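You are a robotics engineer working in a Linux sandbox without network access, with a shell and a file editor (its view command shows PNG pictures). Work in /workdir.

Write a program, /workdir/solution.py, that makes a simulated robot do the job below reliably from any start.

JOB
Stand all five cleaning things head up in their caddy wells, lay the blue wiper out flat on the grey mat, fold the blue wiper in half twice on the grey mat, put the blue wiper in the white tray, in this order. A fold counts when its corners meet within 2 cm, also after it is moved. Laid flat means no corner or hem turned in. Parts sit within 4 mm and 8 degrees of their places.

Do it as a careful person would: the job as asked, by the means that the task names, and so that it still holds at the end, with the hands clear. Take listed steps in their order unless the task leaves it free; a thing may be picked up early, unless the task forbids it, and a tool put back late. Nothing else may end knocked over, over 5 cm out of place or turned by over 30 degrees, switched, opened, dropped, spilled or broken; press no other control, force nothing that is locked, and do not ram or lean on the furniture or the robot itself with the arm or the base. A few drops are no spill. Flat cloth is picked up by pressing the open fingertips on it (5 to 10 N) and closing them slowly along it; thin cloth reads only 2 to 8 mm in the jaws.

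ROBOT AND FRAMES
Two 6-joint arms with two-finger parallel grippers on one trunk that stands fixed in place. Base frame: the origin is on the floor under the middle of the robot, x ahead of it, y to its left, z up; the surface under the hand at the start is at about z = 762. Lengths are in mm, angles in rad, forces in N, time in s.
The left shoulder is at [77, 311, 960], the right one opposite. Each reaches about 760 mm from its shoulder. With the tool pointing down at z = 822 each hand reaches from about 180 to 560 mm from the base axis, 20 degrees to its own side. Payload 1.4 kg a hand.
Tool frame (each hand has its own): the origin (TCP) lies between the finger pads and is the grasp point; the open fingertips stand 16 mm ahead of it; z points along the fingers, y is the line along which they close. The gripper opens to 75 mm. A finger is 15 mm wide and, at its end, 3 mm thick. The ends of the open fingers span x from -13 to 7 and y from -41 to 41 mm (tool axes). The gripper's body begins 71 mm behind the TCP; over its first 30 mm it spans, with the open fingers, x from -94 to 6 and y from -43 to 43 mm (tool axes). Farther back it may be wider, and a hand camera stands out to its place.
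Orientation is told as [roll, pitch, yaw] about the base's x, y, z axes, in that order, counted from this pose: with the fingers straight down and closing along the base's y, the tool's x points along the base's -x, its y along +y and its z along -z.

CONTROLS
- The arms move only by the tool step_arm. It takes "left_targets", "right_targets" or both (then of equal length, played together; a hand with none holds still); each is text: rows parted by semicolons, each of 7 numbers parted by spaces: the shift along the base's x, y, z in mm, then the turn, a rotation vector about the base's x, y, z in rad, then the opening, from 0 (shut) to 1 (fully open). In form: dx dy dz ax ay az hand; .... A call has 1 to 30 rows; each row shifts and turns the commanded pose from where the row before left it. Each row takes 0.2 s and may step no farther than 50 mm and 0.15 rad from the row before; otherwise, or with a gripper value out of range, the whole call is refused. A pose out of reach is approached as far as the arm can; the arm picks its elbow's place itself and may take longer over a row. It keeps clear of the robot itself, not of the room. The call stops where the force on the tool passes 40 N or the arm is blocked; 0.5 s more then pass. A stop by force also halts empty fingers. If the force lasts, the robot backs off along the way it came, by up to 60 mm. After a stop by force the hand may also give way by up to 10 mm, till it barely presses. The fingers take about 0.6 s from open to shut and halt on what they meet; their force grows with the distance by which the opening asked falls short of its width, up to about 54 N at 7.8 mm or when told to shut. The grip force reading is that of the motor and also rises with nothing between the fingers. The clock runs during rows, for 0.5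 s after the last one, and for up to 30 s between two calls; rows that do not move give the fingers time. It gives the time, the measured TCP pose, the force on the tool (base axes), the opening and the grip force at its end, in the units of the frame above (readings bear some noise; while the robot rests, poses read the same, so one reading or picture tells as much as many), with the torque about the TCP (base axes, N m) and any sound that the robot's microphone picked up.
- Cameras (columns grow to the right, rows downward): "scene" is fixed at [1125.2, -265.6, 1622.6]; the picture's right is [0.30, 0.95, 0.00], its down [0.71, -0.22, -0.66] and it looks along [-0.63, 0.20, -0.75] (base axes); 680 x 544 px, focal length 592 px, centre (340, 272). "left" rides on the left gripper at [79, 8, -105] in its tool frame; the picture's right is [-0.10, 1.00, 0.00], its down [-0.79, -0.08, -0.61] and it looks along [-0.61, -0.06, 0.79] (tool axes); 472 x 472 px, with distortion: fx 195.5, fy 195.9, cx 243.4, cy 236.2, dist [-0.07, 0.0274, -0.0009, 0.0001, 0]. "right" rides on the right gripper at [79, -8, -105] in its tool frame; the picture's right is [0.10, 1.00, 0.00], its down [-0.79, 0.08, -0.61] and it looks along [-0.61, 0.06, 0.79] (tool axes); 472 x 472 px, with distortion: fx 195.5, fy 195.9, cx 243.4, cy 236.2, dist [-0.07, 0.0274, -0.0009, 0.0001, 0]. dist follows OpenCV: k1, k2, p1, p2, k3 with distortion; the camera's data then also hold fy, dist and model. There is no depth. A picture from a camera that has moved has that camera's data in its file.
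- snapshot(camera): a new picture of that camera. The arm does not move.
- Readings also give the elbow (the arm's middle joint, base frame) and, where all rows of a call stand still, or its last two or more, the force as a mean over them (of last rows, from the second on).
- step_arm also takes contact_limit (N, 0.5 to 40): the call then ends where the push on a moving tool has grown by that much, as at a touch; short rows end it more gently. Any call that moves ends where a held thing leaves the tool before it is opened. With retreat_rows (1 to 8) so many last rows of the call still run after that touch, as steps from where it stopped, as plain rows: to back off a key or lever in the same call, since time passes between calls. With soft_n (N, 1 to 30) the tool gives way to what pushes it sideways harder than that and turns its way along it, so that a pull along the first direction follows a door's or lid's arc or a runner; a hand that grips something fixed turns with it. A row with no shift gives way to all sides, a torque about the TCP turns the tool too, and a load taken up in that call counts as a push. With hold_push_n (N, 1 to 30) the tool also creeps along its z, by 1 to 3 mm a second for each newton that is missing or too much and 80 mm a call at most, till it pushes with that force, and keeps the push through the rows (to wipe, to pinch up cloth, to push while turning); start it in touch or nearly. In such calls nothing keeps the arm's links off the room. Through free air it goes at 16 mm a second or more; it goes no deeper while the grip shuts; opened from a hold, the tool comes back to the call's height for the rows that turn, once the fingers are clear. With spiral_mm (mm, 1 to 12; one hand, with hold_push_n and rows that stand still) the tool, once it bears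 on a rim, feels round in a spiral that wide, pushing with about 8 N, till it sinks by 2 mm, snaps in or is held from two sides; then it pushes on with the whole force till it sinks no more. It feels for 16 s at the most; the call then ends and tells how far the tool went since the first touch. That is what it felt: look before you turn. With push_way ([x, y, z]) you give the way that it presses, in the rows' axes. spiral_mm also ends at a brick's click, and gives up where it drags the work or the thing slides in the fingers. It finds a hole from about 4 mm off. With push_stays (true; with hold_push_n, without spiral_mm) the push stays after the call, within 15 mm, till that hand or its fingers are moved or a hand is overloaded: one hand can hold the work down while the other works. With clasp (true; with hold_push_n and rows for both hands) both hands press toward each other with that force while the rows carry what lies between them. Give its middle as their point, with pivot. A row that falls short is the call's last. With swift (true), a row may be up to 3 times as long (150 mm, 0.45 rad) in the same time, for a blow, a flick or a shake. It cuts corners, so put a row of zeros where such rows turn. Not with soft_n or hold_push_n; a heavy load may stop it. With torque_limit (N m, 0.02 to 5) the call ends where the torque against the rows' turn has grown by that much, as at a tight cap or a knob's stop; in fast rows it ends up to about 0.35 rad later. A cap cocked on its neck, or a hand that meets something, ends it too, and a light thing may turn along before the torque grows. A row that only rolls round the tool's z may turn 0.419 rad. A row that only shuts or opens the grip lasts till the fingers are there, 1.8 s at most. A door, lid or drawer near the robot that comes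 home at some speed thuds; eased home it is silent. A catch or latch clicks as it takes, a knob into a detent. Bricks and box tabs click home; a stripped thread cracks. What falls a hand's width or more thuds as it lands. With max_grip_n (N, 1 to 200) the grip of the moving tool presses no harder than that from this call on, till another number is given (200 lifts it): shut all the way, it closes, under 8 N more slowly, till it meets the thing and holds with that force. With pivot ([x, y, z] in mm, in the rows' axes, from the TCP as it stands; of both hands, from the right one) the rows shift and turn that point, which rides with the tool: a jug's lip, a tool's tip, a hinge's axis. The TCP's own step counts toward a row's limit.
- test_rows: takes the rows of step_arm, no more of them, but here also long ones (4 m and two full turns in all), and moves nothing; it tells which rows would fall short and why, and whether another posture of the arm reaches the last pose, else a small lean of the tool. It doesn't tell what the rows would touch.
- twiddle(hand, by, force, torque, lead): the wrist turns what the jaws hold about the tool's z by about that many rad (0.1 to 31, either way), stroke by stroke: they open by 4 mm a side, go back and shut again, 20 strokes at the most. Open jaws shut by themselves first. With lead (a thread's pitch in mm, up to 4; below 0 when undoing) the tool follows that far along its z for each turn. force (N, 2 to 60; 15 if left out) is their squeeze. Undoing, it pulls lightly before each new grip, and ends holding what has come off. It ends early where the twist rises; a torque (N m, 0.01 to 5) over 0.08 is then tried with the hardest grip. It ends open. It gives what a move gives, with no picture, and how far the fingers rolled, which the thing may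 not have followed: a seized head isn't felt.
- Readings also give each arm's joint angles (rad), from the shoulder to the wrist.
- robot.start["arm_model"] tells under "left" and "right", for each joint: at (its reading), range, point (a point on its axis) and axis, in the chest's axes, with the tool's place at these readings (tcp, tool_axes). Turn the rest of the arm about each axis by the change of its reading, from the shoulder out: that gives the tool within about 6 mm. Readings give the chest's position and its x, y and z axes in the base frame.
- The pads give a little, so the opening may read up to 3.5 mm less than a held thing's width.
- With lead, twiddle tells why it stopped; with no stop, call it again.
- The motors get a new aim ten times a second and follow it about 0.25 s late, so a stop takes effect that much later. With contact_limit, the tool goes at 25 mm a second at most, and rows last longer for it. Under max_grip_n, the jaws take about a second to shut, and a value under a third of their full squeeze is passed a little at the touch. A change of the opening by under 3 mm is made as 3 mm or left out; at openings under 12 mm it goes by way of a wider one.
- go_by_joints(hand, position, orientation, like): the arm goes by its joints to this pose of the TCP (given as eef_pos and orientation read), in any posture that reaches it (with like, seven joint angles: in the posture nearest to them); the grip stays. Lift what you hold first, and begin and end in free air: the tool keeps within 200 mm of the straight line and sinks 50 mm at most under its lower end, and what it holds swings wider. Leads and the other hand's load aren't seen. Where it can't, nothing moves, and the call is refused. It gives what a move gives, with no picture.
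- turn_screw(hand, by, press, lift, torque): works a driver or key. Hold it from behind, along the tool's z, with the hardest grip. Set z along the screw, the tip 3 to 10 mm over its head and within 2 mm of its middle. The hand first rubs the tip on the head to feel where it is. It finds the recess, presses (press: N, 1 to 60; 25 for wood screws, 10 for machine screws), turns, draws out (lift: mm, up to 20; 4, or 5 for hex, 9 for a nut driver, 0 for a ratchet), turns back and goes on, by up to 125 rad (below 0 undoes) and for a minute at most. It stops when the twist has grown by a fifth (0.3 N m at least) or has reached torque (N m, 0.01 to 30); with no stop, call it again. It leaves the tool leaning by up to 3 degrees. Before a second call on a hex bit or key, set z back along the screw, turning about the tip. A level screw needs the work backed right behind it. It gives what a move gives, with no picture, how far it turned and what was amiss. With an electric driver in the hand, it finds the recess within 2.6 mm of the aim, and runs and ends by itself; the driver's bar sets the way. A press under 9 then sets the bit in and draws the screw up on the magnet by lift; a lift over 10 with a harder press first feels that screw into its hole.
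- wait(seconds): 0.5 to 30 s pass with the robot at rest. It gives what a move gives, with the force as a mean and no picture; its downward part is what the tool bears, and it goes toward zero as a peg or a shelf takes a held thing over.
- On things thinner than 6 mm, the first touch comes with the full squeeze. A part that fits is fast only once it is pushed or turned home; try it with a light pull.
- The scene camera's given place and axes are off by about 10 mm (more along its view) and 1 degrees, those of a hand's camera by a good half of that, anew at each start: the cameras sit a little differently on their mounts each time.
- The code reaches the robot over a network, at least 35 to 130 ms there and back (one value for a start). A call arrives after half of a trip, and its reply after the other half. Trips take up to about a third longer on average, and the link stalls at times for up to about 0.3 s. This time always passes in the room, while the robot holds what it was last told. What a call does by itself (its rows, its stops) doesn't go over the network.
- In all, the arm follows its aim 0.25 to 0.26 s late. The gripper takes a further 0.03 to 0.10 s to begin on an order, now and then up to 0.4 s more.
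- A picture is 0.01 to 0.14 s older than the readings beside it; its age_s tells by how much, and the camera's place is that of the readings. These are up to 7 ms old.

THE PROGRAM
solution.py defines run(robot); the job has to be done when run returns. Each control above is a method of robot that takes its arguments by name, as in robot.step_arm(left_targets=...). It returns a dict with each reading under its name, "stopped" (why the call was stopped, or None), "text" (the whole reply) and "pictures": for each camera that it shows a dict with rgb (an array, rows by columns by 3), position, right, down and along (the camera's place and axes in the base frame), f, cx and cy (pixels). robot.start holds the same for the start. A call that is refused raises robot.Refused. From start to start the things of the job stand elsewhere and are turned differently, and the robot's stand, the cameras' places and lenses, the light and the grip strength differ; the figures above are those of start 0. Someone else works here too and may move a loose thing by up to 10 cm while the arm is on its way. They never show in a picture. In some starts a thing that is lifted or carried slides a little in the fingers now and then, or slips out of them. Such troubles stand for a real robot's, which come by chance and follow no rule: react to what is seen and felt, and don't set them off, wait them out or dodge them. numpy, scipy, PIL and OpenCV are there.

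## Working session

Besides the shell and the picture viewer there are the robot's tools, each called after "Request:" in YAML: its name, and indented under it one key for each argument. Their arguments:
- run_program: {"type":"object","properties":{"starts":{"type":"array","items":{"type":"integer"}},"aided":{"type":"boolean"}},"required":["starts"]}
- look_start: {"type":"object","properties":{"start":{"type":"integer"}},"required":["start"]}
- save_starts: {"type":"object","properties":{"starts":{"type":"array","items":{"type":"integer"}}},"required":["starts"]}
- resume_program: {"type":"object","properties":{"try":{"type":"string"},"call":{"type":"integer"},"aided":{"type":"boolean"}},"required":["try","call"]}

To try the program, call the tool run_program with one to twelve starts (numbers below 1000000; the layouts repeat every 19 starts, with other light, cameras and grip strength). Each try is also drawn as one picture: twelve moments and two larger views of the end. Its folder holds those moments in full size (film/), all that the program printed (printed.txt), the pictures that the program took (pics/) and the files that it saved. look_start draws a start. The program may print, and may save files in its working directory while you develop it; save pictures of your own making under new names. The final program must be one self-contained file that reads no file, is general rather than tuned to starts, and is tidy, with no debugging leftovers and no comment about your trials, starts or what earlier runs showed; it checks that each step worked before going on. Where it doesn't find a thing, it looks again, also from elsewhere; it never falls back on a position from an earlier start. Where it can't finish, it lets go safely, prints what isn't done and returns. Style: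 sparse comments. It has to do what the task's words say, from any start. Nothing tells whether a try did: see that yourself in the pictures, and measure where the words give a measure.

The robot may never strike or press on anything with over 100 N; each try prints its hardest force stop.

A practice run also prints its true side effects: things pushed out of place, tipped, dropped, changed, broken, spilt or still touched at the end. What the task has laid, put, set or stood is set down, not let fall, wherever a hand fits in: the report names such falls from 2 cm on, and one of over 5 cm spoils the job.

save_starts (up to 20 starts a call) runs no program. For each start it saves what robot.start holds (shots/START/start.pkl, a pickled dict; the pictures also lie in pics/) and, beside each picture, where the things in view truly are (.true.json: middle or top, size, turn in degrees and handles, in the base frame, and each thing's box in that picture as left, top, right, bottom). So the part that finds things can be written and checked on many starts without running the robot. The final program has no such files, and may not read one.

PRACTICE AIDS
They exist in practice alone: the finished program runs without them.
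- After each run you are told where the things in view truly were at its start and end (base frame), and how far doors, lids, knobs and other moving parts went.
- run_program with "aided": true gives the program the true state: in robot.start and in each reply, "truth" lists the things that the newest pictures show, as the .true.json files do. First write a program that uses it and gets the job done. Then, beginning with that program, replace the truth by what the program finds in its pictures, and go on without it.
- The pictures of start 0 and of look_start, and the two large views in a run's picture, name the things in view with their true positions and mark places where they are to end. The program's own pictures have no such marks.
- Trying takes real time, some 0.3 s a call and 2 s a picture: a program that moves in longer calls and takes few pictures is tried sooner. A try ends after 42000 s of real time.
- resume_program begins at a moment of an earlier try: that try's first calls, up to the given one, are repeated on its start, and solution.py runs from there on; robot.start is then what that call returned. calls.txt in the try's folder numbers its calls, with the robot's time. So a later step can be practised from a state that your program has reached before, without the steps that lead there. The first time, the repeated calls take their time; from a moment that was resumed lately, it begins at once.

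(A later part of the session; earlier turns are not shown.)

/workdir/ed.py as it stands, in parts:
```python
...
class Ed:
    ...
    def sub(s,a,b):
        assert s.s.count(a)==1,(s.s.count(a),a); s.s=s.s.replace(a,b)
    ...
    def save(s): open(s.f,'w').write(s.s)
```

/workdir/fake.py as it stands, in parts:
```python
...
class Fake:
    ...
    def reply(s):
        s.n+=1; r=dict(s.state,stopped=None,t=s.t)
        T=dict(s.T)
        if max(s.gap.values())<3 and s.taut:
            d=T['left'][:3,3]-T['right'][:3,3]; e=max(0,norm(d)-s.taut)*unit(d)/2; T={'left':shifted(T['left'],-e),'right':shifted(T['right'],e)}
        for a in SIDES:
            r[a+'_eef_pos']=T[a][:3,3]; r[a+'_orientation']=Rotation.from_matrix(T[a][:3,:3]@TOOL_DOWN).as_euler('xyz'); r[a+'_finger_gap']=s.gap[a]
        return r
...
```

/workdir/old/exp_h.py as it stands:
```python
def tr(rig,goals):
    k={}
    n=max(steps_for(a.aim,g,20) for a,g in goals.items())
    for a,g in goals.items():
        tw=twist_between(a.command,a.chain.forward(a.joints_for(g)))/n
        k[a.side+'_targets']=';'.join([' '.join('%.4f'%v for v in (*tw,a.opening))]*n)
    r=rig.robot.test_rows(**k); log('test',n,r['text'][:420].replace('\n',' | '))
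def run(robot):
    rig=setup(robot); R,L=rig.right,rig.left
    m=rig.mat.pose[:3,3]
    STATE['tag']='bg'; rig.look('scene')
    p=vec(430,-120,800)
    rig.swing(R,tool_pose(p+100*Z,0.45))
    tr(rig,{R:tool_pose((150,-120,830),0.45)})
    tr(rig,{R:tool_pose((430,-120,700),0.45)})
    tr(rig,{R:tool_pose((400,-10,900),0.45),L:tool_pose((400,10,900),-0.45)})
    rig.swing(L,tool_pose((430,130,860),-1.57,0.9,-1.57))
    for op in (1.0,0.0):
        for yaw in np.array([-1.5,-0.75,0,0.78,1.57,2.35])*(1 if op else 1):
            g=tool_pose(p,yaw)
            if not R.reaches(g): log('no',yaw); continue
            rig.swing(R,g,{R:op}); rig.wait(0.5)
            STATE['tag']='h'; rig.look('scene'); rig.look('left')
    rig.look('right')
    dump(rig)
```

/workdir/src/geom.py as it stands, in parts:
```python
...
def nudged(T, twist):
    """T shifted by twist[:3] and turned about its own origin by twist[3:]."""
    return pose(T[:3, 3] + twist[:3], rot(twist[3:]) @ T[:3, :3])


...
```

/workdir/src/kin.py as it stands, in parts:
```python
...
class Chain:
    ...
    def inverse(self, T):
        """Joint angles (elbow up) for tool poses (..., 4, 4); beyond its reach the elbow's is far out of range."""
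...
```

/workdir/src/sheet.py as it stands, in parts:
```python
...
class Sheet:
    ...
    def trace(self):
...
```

```bash
cd /workdir && cat src/rig.py src/arm.py src/space.py
```

```text
class Trouble(Exception):
    """Something that the current step can't cope with."""


def between(A, B, count):
    twist = twist_between(A, B)
    return [nudged(A, twist * (k + 1) / count) for k in range(count)]


def steps_for(A, B, speed):
    twist = twist_between(A, B)
    return max(1, int(np.ceil(max(norm(twist[:3]) / speed, norm(twist[3:]) * 335 / speed))))


def find_square(view, colour, half, z):
    """Pose of the level rectangle of this colour that stands out best from the table, with its score."""
    cell, best = 6.0, (-1.0, None)
    ticks = np.arange(-150, 151) * cell
    for yaw in np.radians(np.arange(-45, 45, 5)):
        frame = pose((450, 0, z), rot(yaw * Z))
        points = apply(frame, np.stack(np.meshgrid(ticks, ticks, [0], indexing="ij"), -1)[:, :, 0])
        own, table = (view.evidence(points, name)[0] for name in (colour, "table"))
        inner, outer = (tuple(np.round(2 * (np.array(half)[::-1] + more) / cell).astype(int) | 1) for more in (-3, 20))
        total = lambda image, size: cv2.boxFilter(image, -1, size, normalize=False, borderType=cv2.BORDER_CONSTANT)
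        ring = (total(table - own, outer) - total(table - own, inner)) / (np.prod(outer) - np.prod(inner))
        score = (total(own - table, inner) / np.prod(inner) + ring) / 2
        at = np.unravel_index(score.argmax(), score.shape)
        if score[at] > best[0]:
            best = (float(score[at]), pose(points[at], frame[:3, :3]))
    return best


class Rig:
    """The robot: motion in true poses, and pictures with true camera poses."""

    def __init__(self, robot):
        self.robot = robot
        self.arms = {side: Arm(robot.start, side) for side in SIDES}
        self.left, self.right = self.arms["left"], self.arms["right"]
        self.gains = {camera: vec(1.06, 1, 1) for camera in ("scene", *SIDES)}
        self.scene_pose = self.mat = None
        self.solids = {}
        self.reply = robot.start

    def other(self, arm):
        return self.right if arm is self.left else self.left

    def note(self, reply):
        self.reply = reply
        for arm in self.arms.values():
            arm.take(reply)

    def wait(self, seconds):
        self.note(self.robot.wait(seconds=seconds))

    def play(self, paths, openings=None, **options):
        """Plays one row for each true pose; False if the robot stopped or fell short."""
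        count = max(len(path) for path in paths.values())
        commands, grips = {}, {}
        for arm, path in paths.items():
            path = np.array(list(path) + [path[-1]] * (count - len(path)))
            joints = arm.joints_for(path)
            if (arm.chain.margin(joints) < min(-0.03, arm.chain.margin(arm.joints) - 0.03)).any():
                raise Trouble(f"a move lies beyond the {arm.side} arm's reach")
            commands[arm] = arm.chain.forward(joints)
            grips[arm] = np.broadcast_to((openings or {}).get(arm, arm.opening), count)
        rows = {arm: [] for arm in paths}
        for k in range(count):
            before = {arm: commands[arm][k - 1] if k else arm.command for arm in paths}
            parts = max(steps_for(before[arm], commands[arm][k], 147 if options.get("swift") else 49) for arm in paths)
            for arm in paths:
                twist = twist_between(before[arm], commands[arm][k]) / parts
                twist[np.abs(twist) < vec(*[0.02] * 3, *[1e-4] * 3)] = 0
                rows[arm] += [np.r_[twist, grips[arm][k]]] * parts
        for first in range(0, len(rows[arm]), 30):
            batch = {arm: rows[arm][first:first + 30] for arm in paths}
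            text = {arm.side + "_targets": ";".join(" ".join(f"{v:.5f}" for v in row) for row in batch[arm]) for arm in paths}
            self.note(self.robot.step_arm(**text, **options))
            stopped = self.reply["stopped"] or any("out of reach" in key for key in self.reply)
            for arm in paths:
                arm.opening = batch[arm][-1][6]
                for row in batch[arm]:
                    arm.command = nudged(arm.command, row[:6])
                if stopped or "hold_push_n" in options or "soft_n" in options:
                    arm.command = arm.reading
                if stopped and np.ptp(grips[arm]):
                    arm.opening = min(1.0, arm.gap / 75)
            if stopped:
                log("stopped", self.reply["stopped"], [self.reply[key] for key in self.reply if "out of reach" in key])  #DBG
                return False
        return True

    def plan(self, goals, speed=40, starts=None):
        """Straight moves, together, through one pose or a list of poses for each arm."""
        stops = {arm: [starts[arm] if starts else arm.aim, *np.reshape(goal, (-1, 4, 4))] for arm, goal in goals.items()}
        paths = {arm: [] for arm in goals}
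        for k in range(1, len(next(iter(stops.values())))):
            count = max(steps_for(way[k - 1], way[k], speed) for way in stops.values())
            for arm, way in stops.items():
                paths[arm] += between(way[k - 1], way[k], count)
        return paths

    def move(self, goals, speed=40, openings=None, **options):
        return self.play(self.plan(goals, speed), openings, **options)

    def clearance(self, paths, gap=None, skip=()):
        """For each row, the least distance of the moving arms from the things, the trunk and each other."""
        solids = [body for name, body in self.solids.items() if name not in skip]
        balls = {arm: arm.balls(paths[arm], gap) if arm in paths else arm.balls([arm.aim]) for arm in self.arms.values()}
        return np.min([apart(*balls.values()) - 10] + [room(balls[arm], solids) for arm in paths], 0)

    def allows(self, paths, margin=6, **options):
        STATE["asked"] = (self, paths, options)  #DBG
        return all(arm.reaches(path, 0.02).all() for arm, path in paths.items()) and self.clearance(paths, **options).min() > margin

    def travel(self, arm, goal, opening=None):
        """Swings the arm to a pose, over or round what is in the way."""
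        if arm.tip[2] < TABLE + 35:
            self.play({arm: leaned(arm, between(arm.aim, shifted(arm.aim, 60 * Z), 3))})
        start, gap = arm.aim, max(arm.gap, 75 * (opening or 0))
        lowest = lambda path: np.min((lambda centres, radii: centres[..., 2] - radii)(*arm.balls(path, gap)), -1)
        floor = min(TABLE + 80, lowest([start, goal]).min() - 3)
        ends = self.clearance({arm: [start, goal]}, gap)
        if ends[1] < -4:
            raise Trouble(f"there is no room for the {arm.side} arm")
        raised = lambda T, z, aside=0: leaned(arm, shifted(T, vec(0, aside * arm.sign, max(0, z - T[2, 3]))))[0]
        ways = [[]] + [[raised(start, z, aside), raised(goal, z, aside)] for aside in (0, 70) for z in (860, 920, 980, 1040)]
        ways += [[raised(start, z), self.rest_pose(arm), raised(goal, z)] for z in (920, 1020)]
        for margin in (min(25, ends.min() - 3), min(8, ends.min() - 5)):
            for way in ways:
                stops = [start, *way, goal]
                path = np.concatenate([self.joint_path(arm, a, b) for a, b in zip(stops, stops[1:])])
                if self.allows({arm: path}, margin, gap=gap) and lowest(path).min() > floor:
                    if self.play({arm: path}, None if opening is None else {arm: opening}):
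                        return
                    raise Trouble(f"the {arm.side} arm was stopped on its way")
        raise Trouble(f"there is no free way for the {arm.side} arm")

    def settle(self, goals, within=1.2, tries=3):
        """Aims beyond the goals by what the joints' friction holds the tools back."""
        for _ in range(tries):
            misses = {arm: level(tip_of(goal) - arm.tip) for arm, goal in goals.items()}
            aims = {arm: [shifted(arm.aim, miss)] for arm, miss in misses.items() if within < norm(miss) < 15}
            if not aims:
                break
            self.play(aims)

    def joint_path(self, arm, start, goal, speed=42):
        first, last = arm.joints_for(np.array([start, goal]))
        rough = arm.tool_at(np.linspace(first, last, 7))
        count = max(steps_for(a, b, speed / 6) for a, b in zip(rough, rough[1:]))
        return arm.tool_at(np.linspace(first, last, count + 1)[1:])

    def grip(self, openings, rows=1, **options):
        still = {arm: [arm.aim] * rows for arm in openings}
        ramps = {arm: np.linspace(arm.opening, value, rows + 1)[1:] for arm, value in openings.items()}
        return self.play(still, ramps, **options)

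    def look(self, camera, picture=None):
        picture = picture or self.robot.snapshot(camera=camera)["pictures"][camera]
        view = View(picture, self.gains[camera])
        view.name = camera
        if camera in self.arms:
            arm = self.arms[camera]
            view.pose = arm.pose @ arm.true_mount()
            for corners in (PALM, finger_corners(arm.gap, -1), finger_corners(arm.gap, 1)):
                view.cover(apply(arm.pose, corners))
        elif self.scene_pose is not None:
            view.pose = self.scene_pose
        for arm in self.arms.values():
            if arm.side != camera and self.scene_pose is not None:
                view.cover_balls(*arm.balls(arm.pose))
        record(self, view, picture)  #DBG
        return view

    def balance(self, view):
        ticks = np.linspace(-0.9, 0.9, 25)
        points = apply(self.mat.pose, np.stack(np.meshgrid(*np.outer(MAT_HALF, ticks), [0]), -1).reshape(-1, 3))
        pixels = view.project(points)
        colours = view.sample(pixels[view.shows(pixels)])
        colours = colours[likeness(colours, "white") > 0.1]
        if len(colours) > 40:
            grey = np.median(colours, 0)
            self.gains[view.name] = self.gains[view.name] * (140 if view.name == "scene" else grey[1]) / grey

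    def find_mat(self):
        """Finds the mat, which then is the landmark for all cameras."""
        view = self.look("scene")
        score, place = find_square(view, "white", MAT_HALF, MAT_TOP)
        self.mat = Body(MAT, place, spread_of((15, 15, 0.01), (0.001, 0.001, 4)))
        self.balance(view)
        view = self.look("scene")
        view.spread = spread_of(10, 0.7)
        align([view], [self.mat], (14, 8, 4, 2, 2))
        self.mat.spread, self.scene_pose = None, view.pose
        return score > 0.3 and self.mat.share > 0.5

    def learn(self, arm):
        """Takes a picture with the hand's camera and improves the arm's model from the mat in it."""
        view = self.look(arm.side)
        self.register(arm, view)
        return view

    def register(self, arm, view):
        view.spread = arm.camera_spread(arm.joints)
        doubt = np.sqrt(np.diag(view.spread))
        reach = min(40, 3 + 2 * doubt[:3].max() + 450 * doubt[3:].max())
        told = view.pose
        if not arm.sightings:
            view.pose = shifted(told, self.mat.pose[:3, 3] - find_square(view, "white", MAT_HALF, MAT_TOP)[1][:3, 3])
        first = view.pose
        for wider in (1, 2.5):
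            view.pose, view.spread = first, view.spread * wider ** 2
            align([view], [self.mat], [r for r in (40, 28, 18, 12, 8, 5) if r <= 1.4 * reach * wider] + [3, 2, 2])
            if self.mat.share > 0.45:
                break
        view.spread = None
        log("register", arm.side, "reach %.0f found %.0f share %.2f" % (reach, self.mat.found, self.mat.share),  #DBG
            twist_between(told, view.pose) * vec(1, 1, 1, 57.3, 57.3, 57.3))  #DBG
        if self.mat.found < 50 or self.mat.share < 0.45:
            view.pose = told
            return False
        if not self.left.sightings + self.right.sightings:
            # The hand knows its place better than the scene camera knows the mat's.
            shift = (arm.reading - view.pose @ inv(arm.mount))[:3, 3] * vec(1, 1, 0)
            view.pose, self.mat.pose, self.scene_pose = (shifted(T, shift) for T in (view.pose, self.mat.pose, self.scene_pose))
        arm.add_sighting(view, arm.joints)
        arm.calibrate()
        return True

    def calibrate(self, arm):
        """Shows the mat to the hand's camera from several postures."""
        centre, side = self.mat.pose[:3, 3], arm.sign
        looks = [(-20, 20, 235, 0.0, 0.15, 0.0), (10, 110, 200, -0.9, 0.3, -0.6), (30, -40, 180, 0.7, 0.35, 0.0),
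                 (110, 90, 190, -1.5, 0.55, 0.0), (-70, 120, 170, -0.5, 0.5, -1.6), (-60, 10, 240, 0.2, 0.55, 0.2),
                 (-40, 170, 230, -1.3, 0.3, 1.0), (230, 30, 155, -0.3, 0.45, -0.3)]
        for x, y, z, yaw, lean, way in looks:
            place = centre + vec(x, y * side, z)
            place[0] = max(place[0], 350)
            for back in range(0, 300, 15):
                goal = tool_pose(place - back * unit((place - arm.chain.base) * vec(1, 1, 0)), yaw * side, lean, way * side)
                if arm.reaches(goal, 0.08):
                    self.play({arm: self.joint_path(arm, arm.aim, goal)}, {arm: 1.0})
                    self.wait(0.5)
                    view = self.look(arm.side)
                    if self.register(arm, view):
                        if len(arm.sightings) == 1:
                            self.balance(view)
                        arm.add_fingertips(view)
                    break
        if len(arm.sightings) < 3:
            raise Trouble(f"the {arm.side} hand's camera could not be calibrated on the mat")
        arm.calibrate()

    def rest_pose(self, arm):
        return tool_pose((270, 440 * arm.sign, 1010), 0.5 * arm.sign, 0.15, 0.6 * arm.sign)

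    def park(self, *arms):
        for arm in arms or sorted(self.arms.values(), key=lambda arm: arm.tip[0]):
            if norm(twist_between(arm.aim, self.rest_pose(arm))) > 5:
                self.travel(arm, self.rest_pose(arm))
FINGERTIP, TIP = vec(5.1, 39.1, 16.0), vec(2, 0, 15)
# A finger is a triangular plate. Along the tool's z: its far edge and its half thickness.
FINGER = [(13.5, -9, 2), (8, -13, 2.5), (1, -19, 3.2), (-7, -26, 4.2), (-16, -35, 5.6), (-27, -48, 7.7),
          (-40, -66, 10.2), (-58, -94, 13.5)]
PALM = np.array(list(itertools.product((-95, -18), (-50, 50), (-62, -230))), float)


def hand_balls(gap):
    """Balls (x, y, z, radius) that fill the hand, in the tool frame."""
    balls = [(x, way * (gap / 2 + r), z, r) for z, edge, r in FINGER for way in (-1, 1)
             for x in np.linspace(edge + r, 7 - r, 5)]
    balls += [(x, y, -87, 18) for x in (-82, -57, -32, -8) for y in (-28, 0, 28)]
    balls += [(-44, 0, z, 31) for z in (-110, -140, -170, -200)]
    return np.array(balls + [(5, 0, -123, 7), (25, 0, -123, 7), (45, 0, -123, 7), (81, 0, -121, 23)], float)


def finger_corners(gap, way):
    """Corners of a solid a little larger than one finger, in the tool frame."""
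    sections = [(17.5, -6, 2)] + FINGER
    return np.array([(x, way * (gap / 2 + y), z) for z, edge, r in sections for x in (edge - 1, 9) for y in (-2, 2 * r + 2)])


class Arm:
    """One arm, with a model of how its true pose departs from the readings, learned from its camera."""

    # Joint offsets, base shift and turn, camera shift and turn, sag, play.
    USUAL = np.r_[np.zeros(10), np.radians(-0.6), np.zeros(7), np.radians([0.05, 0.08, 0.4, 0.21, 0.17])]
    DOUBT = np.r_[np.radians([0.5, 0.5, 0.8, 4, 3, 4]), 18, 10, 4, np.radians([0.25, 0.6, 1.2]),
                  4, 4, 9, np.radians([0.45] * 3), np.radians([0.03, 0.06, 0.2, 0.15, 0.12])]
    STIFFNESS = vec(80, 80, 80, 10, 10, 10)

    def __init__(self, start, side):
        self.side, self.sign = side, 1 if side == "left" else -1
        self.chain = Chain(start, side)
        self.error, self.doubt = self.USUAL.copy(), np.diag(self.DOUBT ** 2)
        self.sightings, self.tips = [], []
        self.opening, self.load = 1.0, np.zeros((0, 4))
        self.take(start)
        self.command = self.reading
        self.mount = inv(self.reading) @ View(start["pictures"][side]).told
        self.calibrate()

    def take(self, reply):
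        get = lambda key: np.array(reply[f"{self.side}_{key}"], float)
        self.reading = pose(get("eef_pos"), Rotation.from_euler("xyz", get("orientation")).as_matrix() @ TOOL_DOWN)
        self.joints = self.chain.inverse(self.reading)
        self.force, self.gap, self.squeeze = get("contact_force"), float(get("finger_gap")), float(get("finger_force"))

    def slack(self, q, error):
        loads = self.chain.loads(q)
        slack = error[:6] + loads * np.r_[0, error[18:21], 0, 0]
        return slack + np.tanh(loads * 10) * np.r_[0, 0, 0, error[21:23], 0]

    def footing(self, error):
        return nudged(pose(self.chain.base), error[6:12]) @ pose(-self.chain.base)

    def tool_at(self, q, error=None):
        error = self.error if error is None else error
        return self.footing(error) @ self.chain.forward(q + self.slack(q, error))

    def true_mount(self, error=None):
        return self.mount @ nudged(np.eye(4), (self.error if error is None else error)[12:18])

    def joints_for(self, T):
        q = self.chain.inverse(inv(self.footing(self.error)) @ T)
        return q - self.slack(q - self.slack(q, self.error), self.error)

    def pushing(self, T, force):
        """The aim at which the soft joints make the tool, held up at T, push with this force."""
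        q = self.joints_for(T)
        tool, points, axes = self.chain.frames(q)
        torques = (np.cross(apply(tool, TIP) - points, force) * axes).sum(1) / 1000
        return self.tool_at(q + torques / self.STIFFNESS)

    def reaches(self, T, margin=0.04):
        return self.chain.margin(self.joints_for(np.asarray(T))) > margin

    def balls(self, T, gap=None):
        """Centres and radii of balls that fill the load, the hand and the arm at tool poses T."""
        hand = np.r_[self.load, hand_balls(self.gap if gap is None else gap)]
        T = np.asarray(T)
        points = self.chain.frames(self.joints_for(T))[1]
        links = [points[..., j, :] * (1 - f) + points[..., j + 1, :] * f for j in (1, 2) for f in (0.2, 0.4, 0.6, 0.8, 1)]
        links = np.stack(links + [points[..., 4, :], points[..., 0, :]], -2) + self.error[6:9]
        centres = hand[:, :3] @ np.swapaxes(T[..., :3, :3], -1, -2) + T[..., None, :3, 3]
        return np.concatenate([centres, links], -2), np.r_[hand[:, 3], [44] * 10, 60, 50]

    @property
    def pose(self):
        return self.tool_at(self.joints)

    @property
    def aim(self):
        return self.tool_at(self.chain.inverse(self.command))

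    @property
    def tip(self):
        return apply(self.pose, TIP)

    def camera_spread(self, q):
        camera = lambda error: self.tool_at(q, error) @ self.true_mount(error)
        now = camera(self.error)
        J = np.array([twist_between(now, camera(self.error + step)) for step in np.diag(self.DOUBT) * 0.01]).T
        J /= self.DOUBT * 0.01
        return J @ self.doubt @ J.T + spread_of(0.7, 0.15)

    def add_sighting(self, view, q):
        noise = spread_of(0.4, 0.1)
        values, vectors = np.linalg.eigh(view.info @ np.linalg.inv(np.eye(6) + noise @ view.info))
        self.sightings.append((q, view.pose, (vectors * np.sqrt(np.maximum(values, 0))).T))

    def add_fingertips(self, view):
        """Measures the points of the open fingers where they stand against the mat."""
        for way in (-1, 1):
            point = FINGERTIP * vec(1, way, 1)
            u, v = np.round(view.pixels(apply(inv(self.true_mount()), point))).astype(int)
            patch = view.image[v - 24:v + 25, u - 22:u + 23].mean(2)
            dark = cv2.resize(patch, None, fx=4, fy=4, interpolation=cv2.INTER_CUBIC) < 0.68 * np.median(patch[:8])
            rows = np.flatnonzero(dark.any(1))
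            if len(rows) and 8 < rows[0] < 170 and np.median(view.map("mat")[v - 24:v + 4, u - 22:u + 23]) > 0.7:
                columns = np.nonzero(dark[rows[0]:rows[0] + 8])[1]
                if np.ptp(columns) < 32:
                    apex = (vec(columns.mean(), rows[0] - 0.5) + 0.5) / 4 - 0.5 + (u - 22, v - 24)
                    self.tips.append((point, apex, view.pixels))

    def calibrate(self):
        # In the middle of its field the grasp point is read nearly right, however the hand is tilted.
        middle = tool_pose((400, 280 * self.sign, 850))
        blank = (self.chain.inverse(middle), np.eye(4), np.zeros((6, 6)))
        q, seen, roots = (np.array(column) for column in zip(blank, *self.sightings))

        def misses(scaled):
            error = self.USUAL + scaled * self.DOUBT
            mount, tools = self.true_mount(error), self.tool_at(q, error)
            cameras = tools @ mount
            turn = Rotation.from_matrix(cameras[:, :3, :3] @ seen[:, :3, :3].transpose(0, 2, 1)).as_rotvec()
            twist = np.c_[cameras[:, :3, 3] - seen[:, :3, 3], turn]
            tips = [(pixels(apply(inv(mount), point)) - apex) / 0.6 for point, apex, pixels in self.tips]
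            return np.r_[(roots @ twist[..., None]).ravel(), np.ravel(tips), (tools[0] - middle)[:3, 3] / 6, scaled]

        first = (self.error - self.USUAL) / self.DOUBT
        fit = optimize.least_squares(misses, first, loss="soft_l1", f_scale=2.5, max_nfev=15)
        self.error = self.USUAL + fit.x * self.DOUBT
        self.doubt = np.linalg.inv(fit.jac.T @ fit.jac + 0.1 * np.eye(len(first))) * np.outer(self.DOUBT, self.DOUBT)
def apart(first, second):
    """Least distance between two arms' balls, for each of their poses."""
    (a, ra), (b, rb) = ((centres[..., radii > 3.5, :], radii[radii > 3.5]) for centres, radii in (first, second))
    squares = (a ** 2).sum(-1)[..., None] + (b ** 2).sum(-1)[..., None, :] - 2 * a @ np.swapaxes(b, -1, -2)
    return (np.sqrt(np.maximum(squares, 0)) - ra[:, None] - rb).min((-1, -2))


def nearness(balls, solid):
    centres, radii = balls
    near = np.linalg.norm(centres - solid.pose[:3, 3], axis=-1) < radii + solid.shape.length + solid.shape.radius + 40
    gap = np.full(near.shape, 200.0)
    gap[near] = solid.gap(centres[near])
    return (gap - radii).min(-1)


def room(balls, solids):
    """Least distance of the balls from the robot's trunk and these bodies, for each pose."""
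    centres, radii = balls
    gaps = [(BEAM.gap(centres[..., :-12, :]) - radii[:-12]).min(-1) - 8, BEAM.gap(centres[..., -13, :]) - 48]
    return np.min(gaps + [nearness(balls, solid) for solid in solids], 0)


def level(v):
    return np.asarray(v) * vec(1, 1, 0)


def tip_of(T):
    return T[..., :3, :3] @ TIP + T[..., :3, 3]


def at_tip(tip, R):
    """Tool poses of orientation R that have the fingertips at this point."""
    place = tip - R[..., :3, :3] @ TIP
    T = np.zeros(place.shape[:-1] + (4, 4))
    T[..., :3, :3], T[..., :3, 3], T[..., 3, 3] = R[..., :3, :3], place, 1
    return T


def leaned(arm, path, square=False, margin=0.1):
    """The poses, leaned outward no more than the arm's reach asks; if square, only about the line of the fingertips."""
    path = np.reshape(path, (-1, 4, 4))
    tips = tip_of(path)
    axes = -path[:, :3, 1] if square else np.cross(unit(level(tips - arm.chain.base)), Z)

    def by(leans):
        turned = Rotation.from_rotvec((axes * leans[..., None]).reshape(-1, 3)).as_matrix()
        return at_tip(tips, turned.reshape(leans.shape + (3, 3)) @ path[:, :3, :3])

    leans = np.arange(0, 1.5, 0.05)
    margins = arm.chain.margin(arm.joints_for(by(np.tile(leans[:, None], len(path)))))
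    least = leans[(np.minimum(margins, margin) - leans[:, None] * 1e-3).argmax(0)]
    if len(path) > 2:
        least[:-1] = ndimage.uniform_filter1d(ndimage.maximum_filter1d(least, 3), 3)[:-1]
    return by(least)
```

```bash
cd /workdir && cat lt.py; cat exp_lib.py exp_h.py; cat src/models.py; cat src/debug.py; ls runs | tail -14
```

```text
import sys,re,glob
# lt.py NNN : compact log of the things step
for d in sorted(glob.glob(f'runs/{sys.argv[1]}_*'),key=lambda s:int(s.split('start')[1])):
    n=int(d.split('start')[1]); o=[f'{n}(L{n%19}):']; loc=0
    for l in open(d+'/dbg.txt'):
        m=re.match(r'\[(\d+) #(\d+)\] (.*)',l)
        if not m: o.append(l.strip()[:110]); continue
        t,c,s=m.groups(); w=s.split(); nums=lambda k=0:[float(x) for x in re.findall(r'\[([^\]]*)\]',s)[k].split()]
        if w[0]=='MOVE': o.append('| #%s %s%s b%s'%(c,w[2][:3],'' if w[3]=='True' else '>via',w[7])+(' c'+w[5] if float(w[5])>4 else ''))
        elif w[0]=='at' and max(map(abs,nums()))>2.5: o.append('at%s'%[round(v) for v in nums()])
        elif w[0]=='SPIRAL': o.append('S%.0f'%nums()[2])
        elif w[0]=='home' and abs(nums()[2])>4: o.append('home%.0f'%nums()[2])
        elif w[0]=='sight1': o.append('#%s slid%s'%(c,[round(v) for v in nums(-1)]))
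        elif w[0] in('sight0','confirm','locate','sight') and len(w)>4 and (float(w[2][1:])<.45 or w[0][0]!='s' and float(w[4][1:])<.4 or 'tilt' in s and max(map(abs,nums()))>6): o.append('(#%s %s)'%(c,re.sub(r'\.\d?(?=[ \]])| +(?= )','',s[:70]) if 0 else ' '.join(w[:5])+str([round(v) for v in nums()] if '[' in s else '')))
        elif w[0]=='stopped' and 'sank' not in s: o.append('#%s stop:%s'%(c,s.split(':',1)[-1][:60]))
        elif w[0]=='TROUBLE': o.append('#%s !%s'%(c,s[8:] if re.search('room|way|reach',s.split(' l reach')[0].split(' r reach')[0]) else s[8:].split(' l reach')[0]))
        elif w[0]=='LEFT': o.append('t%s %s'%(t,s))
        elif w[0]=='SEATS':
            bad=[m for m in re.findall(r'(\w+) \[(-?\d+), (-?\d+), (-?\d+)\] t(\d+)',s) if max(abs(int(m[1])),abs(int(m[2])),abs(int(m[3])-6))>2 or int(m[4])>2]; o.append(str(bad) if bad else 'seats ok'); break
        elif w[0].startswith('Trace') or 'File' in s: o.append(s[:100])
    print(' '.join(o))
def true_solids(rig):
    for t in rig.robot.start['truth']:
        n={'cleaning caddy':'caddy','white tray':'tray','cleaning gel bottle':'gel bottle'}.get(t['name'],t['name'])
        sh={**SHAPES,'caddy':CADDY,'tray':TRAY}.get(n)
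        if n=='wiper tray': rig.solids['tray']=Body(TRAY,pose(fixed(rig,vec(*t['top'][:2],TABLE)),rot(np.radians(t['yaw'])*Z)))
        elif sh and n!='tray':
            R=rot(np.radians(t['yaw'])*Z)
            if t['tilt']>45: R=R@rot(np.pi/2*X)
            rig.solids[n]=Body(sh,pose(fixed(rig,np.array(t['centre']))-R[:,2]*t['size'][2]/2,R))
def setup(robot):
    if RESUME:
        rig,STATE['more']=restore(robot)
        if 'tray' not in rig.solids: true_solids(rig)
        return rig
    rig=Rig(Spy(robot)); rig.find_mat(); true_solids(rig); STATE['more']={}
    rig.park(rig.left)
    for arm in (rig.right,rig.left):
        rig.calibrate(arm); e=arm.error
        log(arm.side,len(arm.sightings),len(arm.tips),np.degrees(e[:6]),e[6:9],np.degrees(e[9:12]),e[12:15],np.degrees(e[15:18]))
        rig.park(arm)
    checkpoint(rig,'cal')
    return rig
def run(robot):
    import traceback
    rig=setup(robot)
    try: main(rig)
    except Exception: log(traceback.format_exc()[-700:]); print('EXCEPTION')
    dump(rig)
def main(rig):
    s = Stower(rig)
    if 'rest' not in rig.solids: rig.solids.clear()
    try: log("LEFT", s.stow_all())
    except Trouble as t: log('TROUBLE', t, why())
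    seats(rig)
TABLE, MAT_TOP, RAIL = 760.0, 761.2, 10.0
MAT_HALF = vec(195.3, 200.3)
CADDY_HALF, CADDY_TOP = (106.0, 29.0), 35.7
# Each well's place along the caddy and its half size.
WELLS = {"alcohol dispenser": (-76.0, 22.5), "swab tube": (-24.0, 15.5), "flux pen": (14.0, 7.9),
         "board brush": (48.0, (10.7, 6.7)), "gel bottle": (86.0, 11.7)}
SHAPES = {
    "alcohol dispenser": Shape([(0, 34.7, 22.2, 22.2, "white"), (34.7, 60.3, 22, 22, "green"),
                                (60.3, 64, 22.2, 22.2, "white"), (64, 72, 22.2, 15, "white"),
                                (72, 86, 14, 14, None), (86, 92, 15, 18, None)]),
    "swab tube": Shape([(0, 35, 15, 15, "frosted"), (35, 67.8, 15.2, 15.2, "orange"), (67.8, 71, 15, 15, None),
                        (71, 85, 15.5, 15.5, "orange")]),
    "flux pen": Shape([(0.5, 88.3, 7.5, 7.5, "yellow"), (88.3, 119, 7.5, 6.7, "black")]),
    "board brush": Shape([(0, 98, (10, 5), (10, 5), "black"), (98, 109.5, (10, 5), (10, 5), None),
                          (109.5, 128, (9.3, 5), (9.3, 5), "bristle")]),
    "gel bottle": Shape([(0, 32.7, 11, 11, "blue"), (32.7, 54.9, 11.3, 11.3, "white"), (54.9, 62.7, 11, 8.3, "blue"),
                         (62.7, 73.2, 6.7, 6.7, "white"), (73.2, 88, 3, 2, None)]),
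}


def mat_shape():
    shape = Shape([(-2, 0, MAT_HALF, MAT_HALF, None)], step=9, beside="table")
    shape.add_rim(shape.ring(MAT_HALF, 0), "mat")
    return shape


def caddy_shape():
    shape = Shape([(0, CADDY_TOP, CADDY_HALF, CADDY_HALF, None)], step=4)
    shape.add_rim(shape.ring(CADDY_HALF, CADDY_TOP), "slate")
    for place, half in WELLS.values():
        shape.add_rim(Shape([(0, 1, half, half, None)]).ring(half, CADDY_TOP) + place * X, "slate", hole=True)
    return shape


MAT, CADDY = mat_shape(), caddy_shape()
TRAY = Shape([(0, 25, (109, 109), (110, 110), "tray")], step=8, hollow=Shape([(-50, 80, (102, 102), (102, 102), None)]))
REST = Shape([(0, RAIL + 1, (41, 31), (41, 31), None)], hollow=Shape([(-50, 80, (90, 20), (90, 20), None)]))
BEAM = Body(Shape([(0, 62, (160, 434), (160, 434), None)]), pose((0, 0, 794)))
import pickle, os, base64, zlib
np.set_printoptions(precision=1, suppress=True, linewidth=200)
LOG = []
STATE = {}
def log(*a):
    with open("dbg.txt", "a") as f:
        print("[%.0f #%d]" % (STATE["rig"].reply.get("t", 0), STATE["rig"].robot.n) if "rig" in STATE else "", *a, file=f)
class Spy:
    def __init__(s, robot):
        s.r = robot; s.start = robot.start; s.Refused = robot.Refused; s.truth = robot.start.get("truth"); s.n = 0
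    def __getattr__(s, name):
        f = getattr(s.r, name)
        def call(**k):
            r = f(**k); s.n += 1
            if name == "snapshot": s.truth = r.get("truth")
            return r
        return call
def record(rig, view, picture):
    STATE["rig"] = rig
    view.number = rig.robot.n
    LOG.append(dict(n=rig.robot.n, cam=view.name, view=view, lens={k: v for k, v in picture.items() if k != "rgb"}, gain=rig.gains[view.name].copy(),
                    truth=rig.robot.truth, tools={s: a.pose for s, a in rig.arms.items()}, gaps={s: a.gap for s, a in rig.arms.items()},
                    joints={s: a.joints for s, a in rig.arms.items()}, t=rig.reply.get("t"), tag=STATE.get("tag")))
    for e in LOG[-12:-11]:
        if "view" in e: e["pose"] = e.pop("view").pose
def dump(rig, **more):
    out = [{**{k: v for k, v in e.items() if k != "view"}, **({"pose": e["view"].pose} if "view" in e else {})} for e in LOG]
    arms = {s: dict(error=a.error, doubt=a.doubt, mount=a.mount, tips=[t[:2] for t in a.tips], sightings=a.sightings) for s, a in rig.arms.items()}
    start = {k: v for k, v in rig.robot.start.items() if k != "pictures"}
    pickle.dump(dict(log=out, arms=arms, mat=rig.mat.pose if rig.mat else None, scene=rig.scene_pose, start=start, gains=rig.gains, **more), open("log.pkl", "wb"))
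def truth(rig, name):
    return next((t for t in rig.robot.truth or [] if name in t["name"]), None)
def checkpoint(rig, name, **more):
    """Saves what a resumed run needs."""
    st = STATE.get("start") or rig.robot.start
    start = {k: v for k, v in st.items() if k not in ("pictures", "text")}
    start["pictures"] = {c: {**p, "rgb": np.zeros((4, 4, 3), np.uint8)} for c, p in st["pictures"].items()}
    arms = {s: dict(error=a.error, doubt=a.doubt, sightings=a.sightings, tips=[t[:2] for t in a.tips], opening=a.opening, command=a.command) for s, a in rig.arms.items()}
    pickle.dump(dict(n=rig.robot.n, t=rig.reply.get('t', 0), start=start, arms=arms, mat=rig.mat.pose, scene=rig.scene_pose, gains=rig.gains, solids={n: b.pose for n, b in rig.solids.items()}, more=more), open(f"cp_{rig.robot.n:04d}_{name}.pkl", "wb"))
def restore(robot):
    Ds = [pickle.loads(zlib.decompress(base64.b64decode(r))) for r in RESUME]
    D = min(Ds, key=lambda D: sum(norm(np.array(D['start']['arm_model'][s]['tcp']) * 0 + D['arms'][s]['command'][:3, 3] - robot.start[s + '_eef_pos']) for s in SIDES) + 10 * abs(D.get('t', 0) - robot.start['t']))
    spy = Spy(robot); now = spy.start; spy.start = STATE["start"] = D["start"]; spy.n = D["n"]
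    rig = Rig(spy); STATE["rig"] = rig
    rig.mat, rig.scene_pose, rig.gains = Body(MAT, D["mat"]), D["scene"], D["gains"]
    rig.solids = {n: Body({**SHAPES, 'caddy': CADDY, 'tray': TRAY, 'rest': REST}[n], T) for n, T in D.get('solids', {}).items()}
    rig.note(now)
    for s, a in rig.arms.items():
        a.__dict__.update(D["arms"][s]); v = View(D["start"]["pictures"][s]); a.tips = [(*t, v.pixels) for t in a.tips]
    return rig, D["more"]
def fixed(rig, p):
    c = np.array(next(t for t in rig.robot.start['truth'] if t['name'] == 'grey mat')['top']); c[2] = MAT_TOP
    return apply(rig.mat.pose @ inv(pose(c)), p)
def own_corners(rig):
    t = truth(rig, 'blue wiper')
    return t and fixed(rig, np.array(t['own_corners']))
def report(w):
    t = truth(w.rig, 'blue wiper'); S = w.sheet
    if not t: return log('SURVEY area %.2f' % (S.area / SIDE ** 2), np.hstack(S.misfit(SIDE, SIDE)).round())
    c = STATE['own'] = own_corners(w.rig); d = np.linalg.norm(c[:, None] - c, axis=2); q = S.quad()
    log('SURVEY open', t['lies_open'], 'area %.2f' % (S.area / SIDE ** 2), 'misfit', np.hstack(S.misfit(SIDE, SIDE)).round(), 'quad', np.linalg.norm(q - np.roll(q, 1, 0), axis=1).round(),
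        'D', d[np.triu_indices(4, 1)].round(), 'z', (c[:, 2] - MAT_TOP).round(), 'top', t['top_z'])
def miss_of(w):
    if 'own' not in STATE: return ''
    return np.linalg.norm(w.sheet.quad()[:, None] - STATE['own'], axis=2).min(1).round()
def pairs(w, tag):
    c = own_corners(w.rig)
    if c is None: return log('PAIRS', tag, 'unseen')
    d = np.linalg.norm(c[:, None] - c, axis=2)[np.triu_indices(4, 1)]; e = np.linalg.norm((c[:, None] - c)[..., :2], axis=2)[np.triu_indices(4, 1)]
    log('PAIRS', tag, d[d < 100].round(), 'xy', e[d < 100].round(), 'rel', (c - vec(*c[0, :2], MAT_TOP)).round().astype(int).tolist())
def judge(w, what, *points):
    LOG[-1].setdefault('marks', []).extend(points)
    if 'own' in STATE:
        d = np.linalg.norm((np.array(points)[:, None] - STATE['own'])[..., :2], axis=2); log('CHOICE', what, d.argmin(1), d.min(1).round())
def why():
    if 'asked' not in STATE: return ''
    rig, paths, o = STATE['asked']; b = {a: a.balls(np.array(paths[a]) if a in paths else [a.aim], o.get('gap')) for a in rig.arms.values()}; out = []
    for a, p in paths.items():
        q = a.joints_for(np.array(p)); m = a.chain.margin(q); j = np.minimum(q - a.chain.range[:, 0] - vec(0, 0, .25, 0, .1, 0), a.chain.range[:, 1] - q)[m.argmin()].argmin()
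        near = min((room(b[a], [s]).min(), n) for n, s in rig.solids.items())
        out.append('%s reach %.2f %d/%d j%d beam %.0f room %.0f %s' % (a.side[0], m.min(), m.argmin(), len(m), j, room(b[a], []).min(), *near))
    return '; '.join(out) + ' apart %.0f' % apart(*b.values()).min()
RESUME = None
def compare(rig, tag, name, b, *more):
    t = truth(rig, name)
    if b is None: return log(tag, name, 'NONE')
    LOG[-1].setdefault('bodies', {})[name] = b.pose
    d = '' if not t else '%s tilt %.0f/%.0f' % (apply(b.pose, t['size'][2] / 2 * Z) - fixed(rig, np.array(t['centre'])), np.degrees(np.arccos(b.pose[2, 2])), t['tilt'])
    log(tag, name.split()[-1][:3], 's%.2f f%.0f u%.2f' % (b.share, b.found, b.support), d, *more)
def seats(rig):
    T = {}
    for e in LOG[-6:]: T.update({t['name']: t for t in e['truth'] or []})
    if 'cleaning caddy' not in T: return
    c = T['cleaning caddy']; C = pose(c['centre'], rot(np.radians(c['yaw']) * Z)); out = []
    for n in SHAPES:
        t = next((t for k, t in T.items() if n in k), None)
        out.append(n.split()[1][:3] + (' ?' if not t else ' %s t%.0f' % ((apply(inv(C), t['centre']) - vec(WELLS[n][0], 0, t['size'][2] / 2 - 18)).round().astype(int).tolist(), t['tilt'])))
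    log('SEATS', *out)
091_start0
092_start0
093_start20
093_start21
093_start22
093_start23
093_start25
093_start26
093_start29
093_start30
093_start31
093_start32
093_start33
093_start37
```

```bash
cd /workdir && cat runs/093_start22/dbg.txt | cut -c1-220 | grep -v register | head -90; head -c 1500 runs/093_start22/calls.txt
```

```text
[38 #27] right 8 7 [ 0.   0.  -0.5  3.   1.3  1.1] [13.4 14.2 -4.8] [ 0.1 -0.7  0.3] [-2.4 -3.6  1.4] [ 0.3 -0.2  0.3]
[81 #52] left 8 8 [ 0.1 -0.1 -0.3 -0.2  2.1 -1.9] [ 2.5 12.5 -1.8] [-0.  -0.7 -0.7] [ 4.5  2.3 13.6] [ 0.3  0.4 -0.4]
[97 #62] locate cad s0.99 f651 u1.00 [ 0.7 -0.7 -0.1] tilt 0/0
[97 #62] locate dis s0.54 f175 u0.65 [ 0.6 -0.   0.9] tilt 0/0
[97 #62] locate tub s0.77 f163 u0.91 [ 1.  -0.8  1.6] tilt 0/0
[97 #62] locate pen s0.84 f121 u0.92 [ 0.6 -1.5  2.3] tilt 91/90
[97 #62] locate bru s0.58 f116 u0.87 [-0.1 -0.8  0.5] tilt 90/90
[97 #62] locate bot s0.61 f102 u0.76 [ 0.2 -0.8  1. ] tilt 0/0
[97 #62] MOVE gel bottle True cost 0.1 lean 0.3 h37
[112 #64] confirm bot s0.75 f63 u0.85 [1.3 0.2 1.5] tilt 0/0
[114 #66] confirm bot s0.75 f135 u0.91 [1.  0.3 1.3] tilt 0/0
[118 #70] at [0.4 0.7 0.1] [-1.1  0.9  1.1]
[120 #72] gap -1.0 16.9
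[124 #76] sight0 bot s0.83 f51 u0.00 [ 2.1 -1.6  1.1] tilt 1/1 [-0.4 -0.3 -0. ]
[124 #76] sight cad s0.99 f273 u1.00 [ 2.  -1.   0.3] tilt 0/0 [ 1.2 -0.2  0.7]
[126 #78] sight0 bot s0.76 f47 u0.00 [ 1.8 -1.9  1.5] tilt 0/1 [ 0.1 -0.   0. ]
[126 #78] sight cad s0.99 f271 u1.00 [ 2.2 -1.   0.4] tilt 0/0 [ 0.  -0.   0.4]
[130 #83] rim [-0.6 -0.9 30.3] [1.2 1.5 1. ]
[131 #84] in [ 0.7 -0.4 25.5] [-0.4  0.  -0.2]
[151 #86] SPIRAL [ 0.4 -0.3  1.3] [1.4 0.8 4.3]
[152 #87] home [ 0.4 -0.5  0.7] [3.5 3.  6.3]
[156 #90] MOVE board brush True cost 1.9 lean 1.1 h56
[161 #92] confirm bru s0.67 f56 u0.83 [ 1.1 -0.9  1.3] tilt 89/90
[162 #94] confirm bru s0.64 f137 u0.86 [ 1.2 -0.6  0.5] tilt 89/90
[166 #98] at [-0.9 -1.2 -5.5] [-0.8 -0.2  0.4]
[168 #100] gap -0.5 33.5
[176 #104] sight0 bru s0.29 f21 u0.00 [ 0.5 -0.8  1.1] tilt 1/2 [ 0.1  0.1 -0.2]
[176 #104] sight cad s0.66 f122 u1.00 [2.1 0.2 1.1] tilt 0/0 [-0.1  1.2  0.7]
[178 #106] sight0 bru s0.25 f18 u0.00 [ 0.3 -0.3  0.9] tilt 2/2 [-0.2 -0.  -0.2]
[178 #106] sight cad s0.88 f140 u1.00 [1.9 0.5 1.4] tilt 0/0 [-0.3  0.3  0.2]
[182 #111] rim [ 1.2 -0.6 30.1] [ 0.2 -0.9  0.8]
[184 #112] in [-0.2 -0.3 21.2] [0.3 0.8 0.4]
[186 #114] home [ 0.2 -1.2  0.8] [-1.8 -0.8  4.5]
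[190 #117] MOVE flux pen True cost 0.7 lean 1.1 h76
[197 #119] confirm pen s0.98 f73 u0.90 [ 1.9 -1.2  0.9] tilt 91/90
[198 #121] confirm pen s0.96 f194 u0.95 [ 1.9 -1.1 -0.6] tilt 91/90
[203 #125] at [ 2.6 -0.5  1.8] [ 0.5 -2.9  4.5]
[204 #127] gap -1.1999999999999993 33.7
[213 #132] sight0 pen s0.87 f73 u0.00 [0.  1.2 2.5] tilt 2/2 [ 1.2  0.4 -1.5]
[213 #132] sight cad s0.95 f128 u1.00 [0.5 2.6 1.3] tilt 0/0 [-1.4  2.  -0.1]
[215 #134] sight0 pen s0.82 f68 u0.00 [-0.1  0.2  2.7] tilt 2/2 [-0.3  0.1 -0.4]
[215 #134] sight cad s0.96 f124 u1.00 [0.7 2.3 1.2] tilt 0/0 [ 0.2 -0.3 -0.1]
[219 #139] rim [-0.4 -2.8 26.8] [-1.7 -0.1  0.3]
[220 #140] in [-0.6 -1.6 22.9] [-0.9 -1.1 -0.4]
[222 #142] home [-0.7 -1.1  2.2] [-0.3 -1.1  4.1]
[226 #145] MOVE swab tube True cost 0.4 lean 0.6 h58
[233 #147] confirm tub s0.89 f114 u0.89 [ 2.1 -0.2  2.2] tilt 0/0
[235 #149] confirm tub s0.88 f237 u0.95 [ 2.1 -0.5  1.9] tilt 0/0
[239 #153] at [  6.2  -6.6 -13.1] [-0.5 -1.  -0.3]
[243 #155] gap -30.0 40.7
[243 #156] TROUBLE the fingers missed the swab tube l reach 0.55 0/1 j3 beam 205 room 28 swab tube apart 498
[256 #170] locate cad s0.97 f537 u1.00 [ 1.2 -1.5  0.4] tilt 0/0
[256 #170] locate dis s0.53 f174 u0.63 [ 0.4 -1.1  1.7] tilt 0/0
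[256 #170] locate tub s0.61 f125 u0.95 [ 1.3 -1.1  1.3] tilt 91/90
[256 #170] locate pen s0.68 f102 u0.76 [ 1.2 -1.5  0.3] tilt 0/0
[256 #170] locate bru s0.62 f117 u0.84 [ 1.9 -1.7  1.7] tilt 1/0
[256 #170] locate bot s0.65 f110 u0.71 [ 2.5 -1.4  0.6] tilt 0/0
[256 #170] MOVE alcohol dispenser True cost 0.0 lean 0.2 h37
[266 #172] confirm dis s0.53 f60 u0.75 [ 0.4 -1.3  1.9] tilt 0/0
[267 #174] confirm dis s0.59 f142 u0.82 [ 0.5 -1.3  2.3] tilt 0/0
[271 #178] at [-0.2 -1.9 -3.9] [-1.3 -0.6 -0.3]
[274 #180] gap -0.8999999999999986 26.5
[276 #184] sight0 dis s0.60 f49 u0.00 [-0.1 -2.   3.3] tilt 1/1 [-2.   1.9 -0.2]
[276 #184] sight cad s0.91 f147 u1.00 [ 2.4 -2.1  0.4] tilt 0/0 [ 0.8 -0.7  0.5]
[278 #186] sight0 dis s0.64 f51 u0.00 [-1.   0.7  3.6] tilt 2/2 [-0.   0.2 -0.3]
[278 #186] sight cad s0.92 f150 u1.00 [1.2 0.6 0.4] tilt 0/0 [-0.8  2.7  0.1]
[282 #191] rim [ 1.7 -2.5 32.4] [3.6 0.5 3.7]
[284 #192] in [ 1.5 -0.9 30.2] [1.3 0.3 7.7]
[301 #194] SPIRAL [-0.4 -2.8 30.8] [2.7 0.9 6.4]
[303 #197] sight0 dis s0.72 f60 u0.00 [-0.2 -1.2  3.6] tilt 7/7 [ 1.1 -0.7 -0.7]
[303 #197] sight cad s0.94 f103 u1.00 [ 0.2 -0.2  0.3] tilt 0/0 [-1.4 -0.9 -0.2]
[305 #199] sight0 dis s0.73 f60 u0.00 [ 0.5 -0.6  4.5] tilt 5/6 [-0.  -0.  -0.1]
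[305 #199] sight cad s0.88 f110 u1.00 [1.4 0.7 0.8] tilt 0/0 [1.5 1.  0.2]
[309 #204] rim [-8.3  0.8 33.2] [ 1.6 -0.1  5.5]
[310 #205] in [-1.7  1.7 32.1] [-5.6 -1.   3.7]
[329 #207] stopped stopped in row 3 (left hand): it sank and bears again, or is held from two sides; the commanded pose is now the measured one []
[329 #207] SPIRAL [-3.2 -1.4  3.9] [ 0.6  1.1 -0.4]
[331 #208] home [-2.  -2.7  3.6] [-0.1 -0.5  5.3]
[335 #211] MOVE swab tube True cost inf lean 0.7 h44
[347 #220] locate cad s0.89 f420 u1.00 [ 1.1 -1.3 -0. ] tilt 0/0
[347 #220] locate dis s0.47 f78 u0.67 [ 1.9 -0.8  0.7] tilt 0/0
[347 #220] locate tub s0.61 f138 u0.94 [ 1.7 -0.   0.7] tilt 91/90
[347 #220] locate pen s0.70 f103 u0.79 [ 2.5 -0.5 -0.2] tilt 0/0
[347 #220] locate bru s0.55 f91 u0.85 [2.5 0.6 1.5] tilt 1/0
[347 #220] locate bot s0.66 f103 u0.75 [ 3.5  0.3 -0.5] tilt 0/0
[347 #220] MOVE swab tube True cost inf lean 0.7 h44
[361 #229] locate cad s0.91 f427 u1.00 [ 0.5 -0.4 -0. ] tilt 0/0
[361 #229] locate dis s0.48 f82 u0.69 [1.3 0.3 1.2] tilt 0/0
[361 #229] locate tub s0.61 f137 u0.93 [ 0.9 -0.4  0.8] tilt 90/90
[361 #229] locate pen s0.72 f103 u0.79 [ 1.2 -0.4 -0. ] tilt 0/0
1 0.5 s snapshot
2 1.2 s snapshot
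3 2.9 s step_arm
4 4.2 s step_arm
5 5.3 s wait
6 5.4 s snapshot
7 8.6 s step_arm
8 9.7 s wait
9 9.8 s snapshot
10 13.6 s step_arm
11 14.7 s wait
12 14.8 s snapshot
13 19.3 s step_arm
14 20.4 s wait
15 20.6 s snapshot
16 24.0 s step_arm
17 25.2 s wait
18 25.3 s snapshot
19 28.1 s step_arm
20 29.2 s wait
21 29.3 s snapshot
22 33.0 s step_arm
23 34.0 s wait
24 34.2 s snapshot
25 37.3 s step_arm
26 38.4 s wait
27 38.6 s snapshot
28 43.3 s step_arm
29 46.2 s step_arm
30 47.3 s wait
31 47.4 s snapshot
32 51.1 s step_arm
33 52.2 s wait
34 52.4 s snapshot
35 56.0 s step_arm
36 57.1 s wait
37 57.2 s snapshot
38 61.9 s step_arm
39 63.0 s wait
40 63.1 s snapshot
41 66.5 s step_arm
42 67.6 s wait
43 67.8 s snapshot
44 70.7 s step_arm
45 71.8 s wait
46 71.9 s snapshot
47 75.6 s step_arm
48 76.7 s wait
49 76.9 s snapshot
50 79.9 s step_arm
51 81.0 s wait
52 81.1 s snapshot
53 85.3 s step_arm
54 88.5 s step_arm
55 88.6 s snapshot
56 91.3 s step_arm
57 91.4 s snapshot
58 94.0 s step_arm
59 94.1 s snapshot
60 96.8 s step_arm
61 97.0 s snapshot
62 97.5 s snapshot
63 112.4 s step_arm
64 112.5 s snapshot
65 113.6 s step_arm
66 113.7 s snapshot
67 115.0 s step_arm
68 116.4 s step_arm
69 117.2 s step_arm
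70 118.1 s step_arm
71 118.2 s snapshot
72 120.3 s step_arm
73 120.5 s snapshot
74 122.0 s step_arm
75 124.3 s step_arm
76 124.4 s snapshot
77 125.6 s step_arm
78 125.7 s snapshot
79 126.8 s step_arm
80 127.7 s step_arm
81 128.5 s step_arm
82 129.3 s step_arm
83 1
```

```bash
cd /workdir && cat ed.py b.sh && ls runs/093_start22/*.pkl && python3 - <<'E'
from ed import Ed
e=Ed('rig.py')
e.sub("""            for arm in paths:
                arm.opening = batch[arm][-1][6]
                for row in batch[arm]:
                    arm.command = nudged(arm.command, row[:6])
""","""            for arm in paths:
                arm.opening = batch[arm][-1][6]
                for row in batch[arm]:
                    arm.command = nudged(arm.command, row[:6])
                trace(self, arm, batch[arm], options)  #DBG
""")
e.save()
open('src/debug.py','a').write('''def trace(rig, arm, rows, o):
    with open('trace.txt', 'a') as f:
        q = arm.chain.inverse(arm.command)
        print('#%d %.1f %s n%d' % (rig.robot.n, rig.reply['t'], arm.side[0], len(rows)), 'd', np.sum(rows, 0)[:3], 'lag', (arm.command - arm.reading)[:3, 3], 'q', np.degrees(q - arm.joints).round(2).tolist(), 'F', arm.force, o or '', rig.reply['stopped'] or '', file=f)
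''')
E
./b.sh exp_h.py runs/093_start22/cp_0145_stowed.pkl
```

```text
import re
class Ed:
    def __init__(s,f): s.f='/workdir/src/'+f; s.s=open(s.f).read()
    def sub(s,a,b):
        assert s.s.count(a)==1,(s.s.count(a),a); s.s=s.s.replace(a,b)
    def method(s,name,new):
        m=re.search(r'(    @staticmethod\n)?    def %s\(.*?(?=\n    def |\n    @|\n\n\n|\Z)'%name,s.s,re.S); assert m,name
        rest=s.s[m.end():]; s.s=s.s[:m.start()]+(new.rstrip('\n')+('' if rest.startswith('\n\n') else '\n') if new else '')+(rest if new else rest[1:])
    def save(s): open(s.f,'w').write(s.s)
#!/bin/bash
# b.sh "a.py b.py" [checkpoint glob]
cat /workdir/exp_lib.py $1 > /tmp/main.py; python3 /workdir/build.py /tmp/main.py "${@:2}"
runs/093_start22/cp_0053_cal.pkl
runs/093_start22/cp_0062_found.pkl
runs/093_start22/cp_0090_stowed.pkl
runs/093_start22/cp_0117_stowed.pkl
runs/093_start22/cp_0145_stowed.pkl
runs/093_start22/cp_0170_found.pkl
runs/093_start22/cp_0211_stowed.pkl
runs/093_start22/cp_0220_found.pkl
runs/093_start22/cp_0229_found.pkl
runs/093_start22/cp_0238_found.pkl
runs/093_start22/cp_0247_found.pkl
runs/093_start22/cp_0256_found.pkl
runs/093_start22/cp_0265_found.pkl
runs/093_start22/log.pkl
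resume from ['runs/093_start22/cp_0145_stowed.pkl']
```

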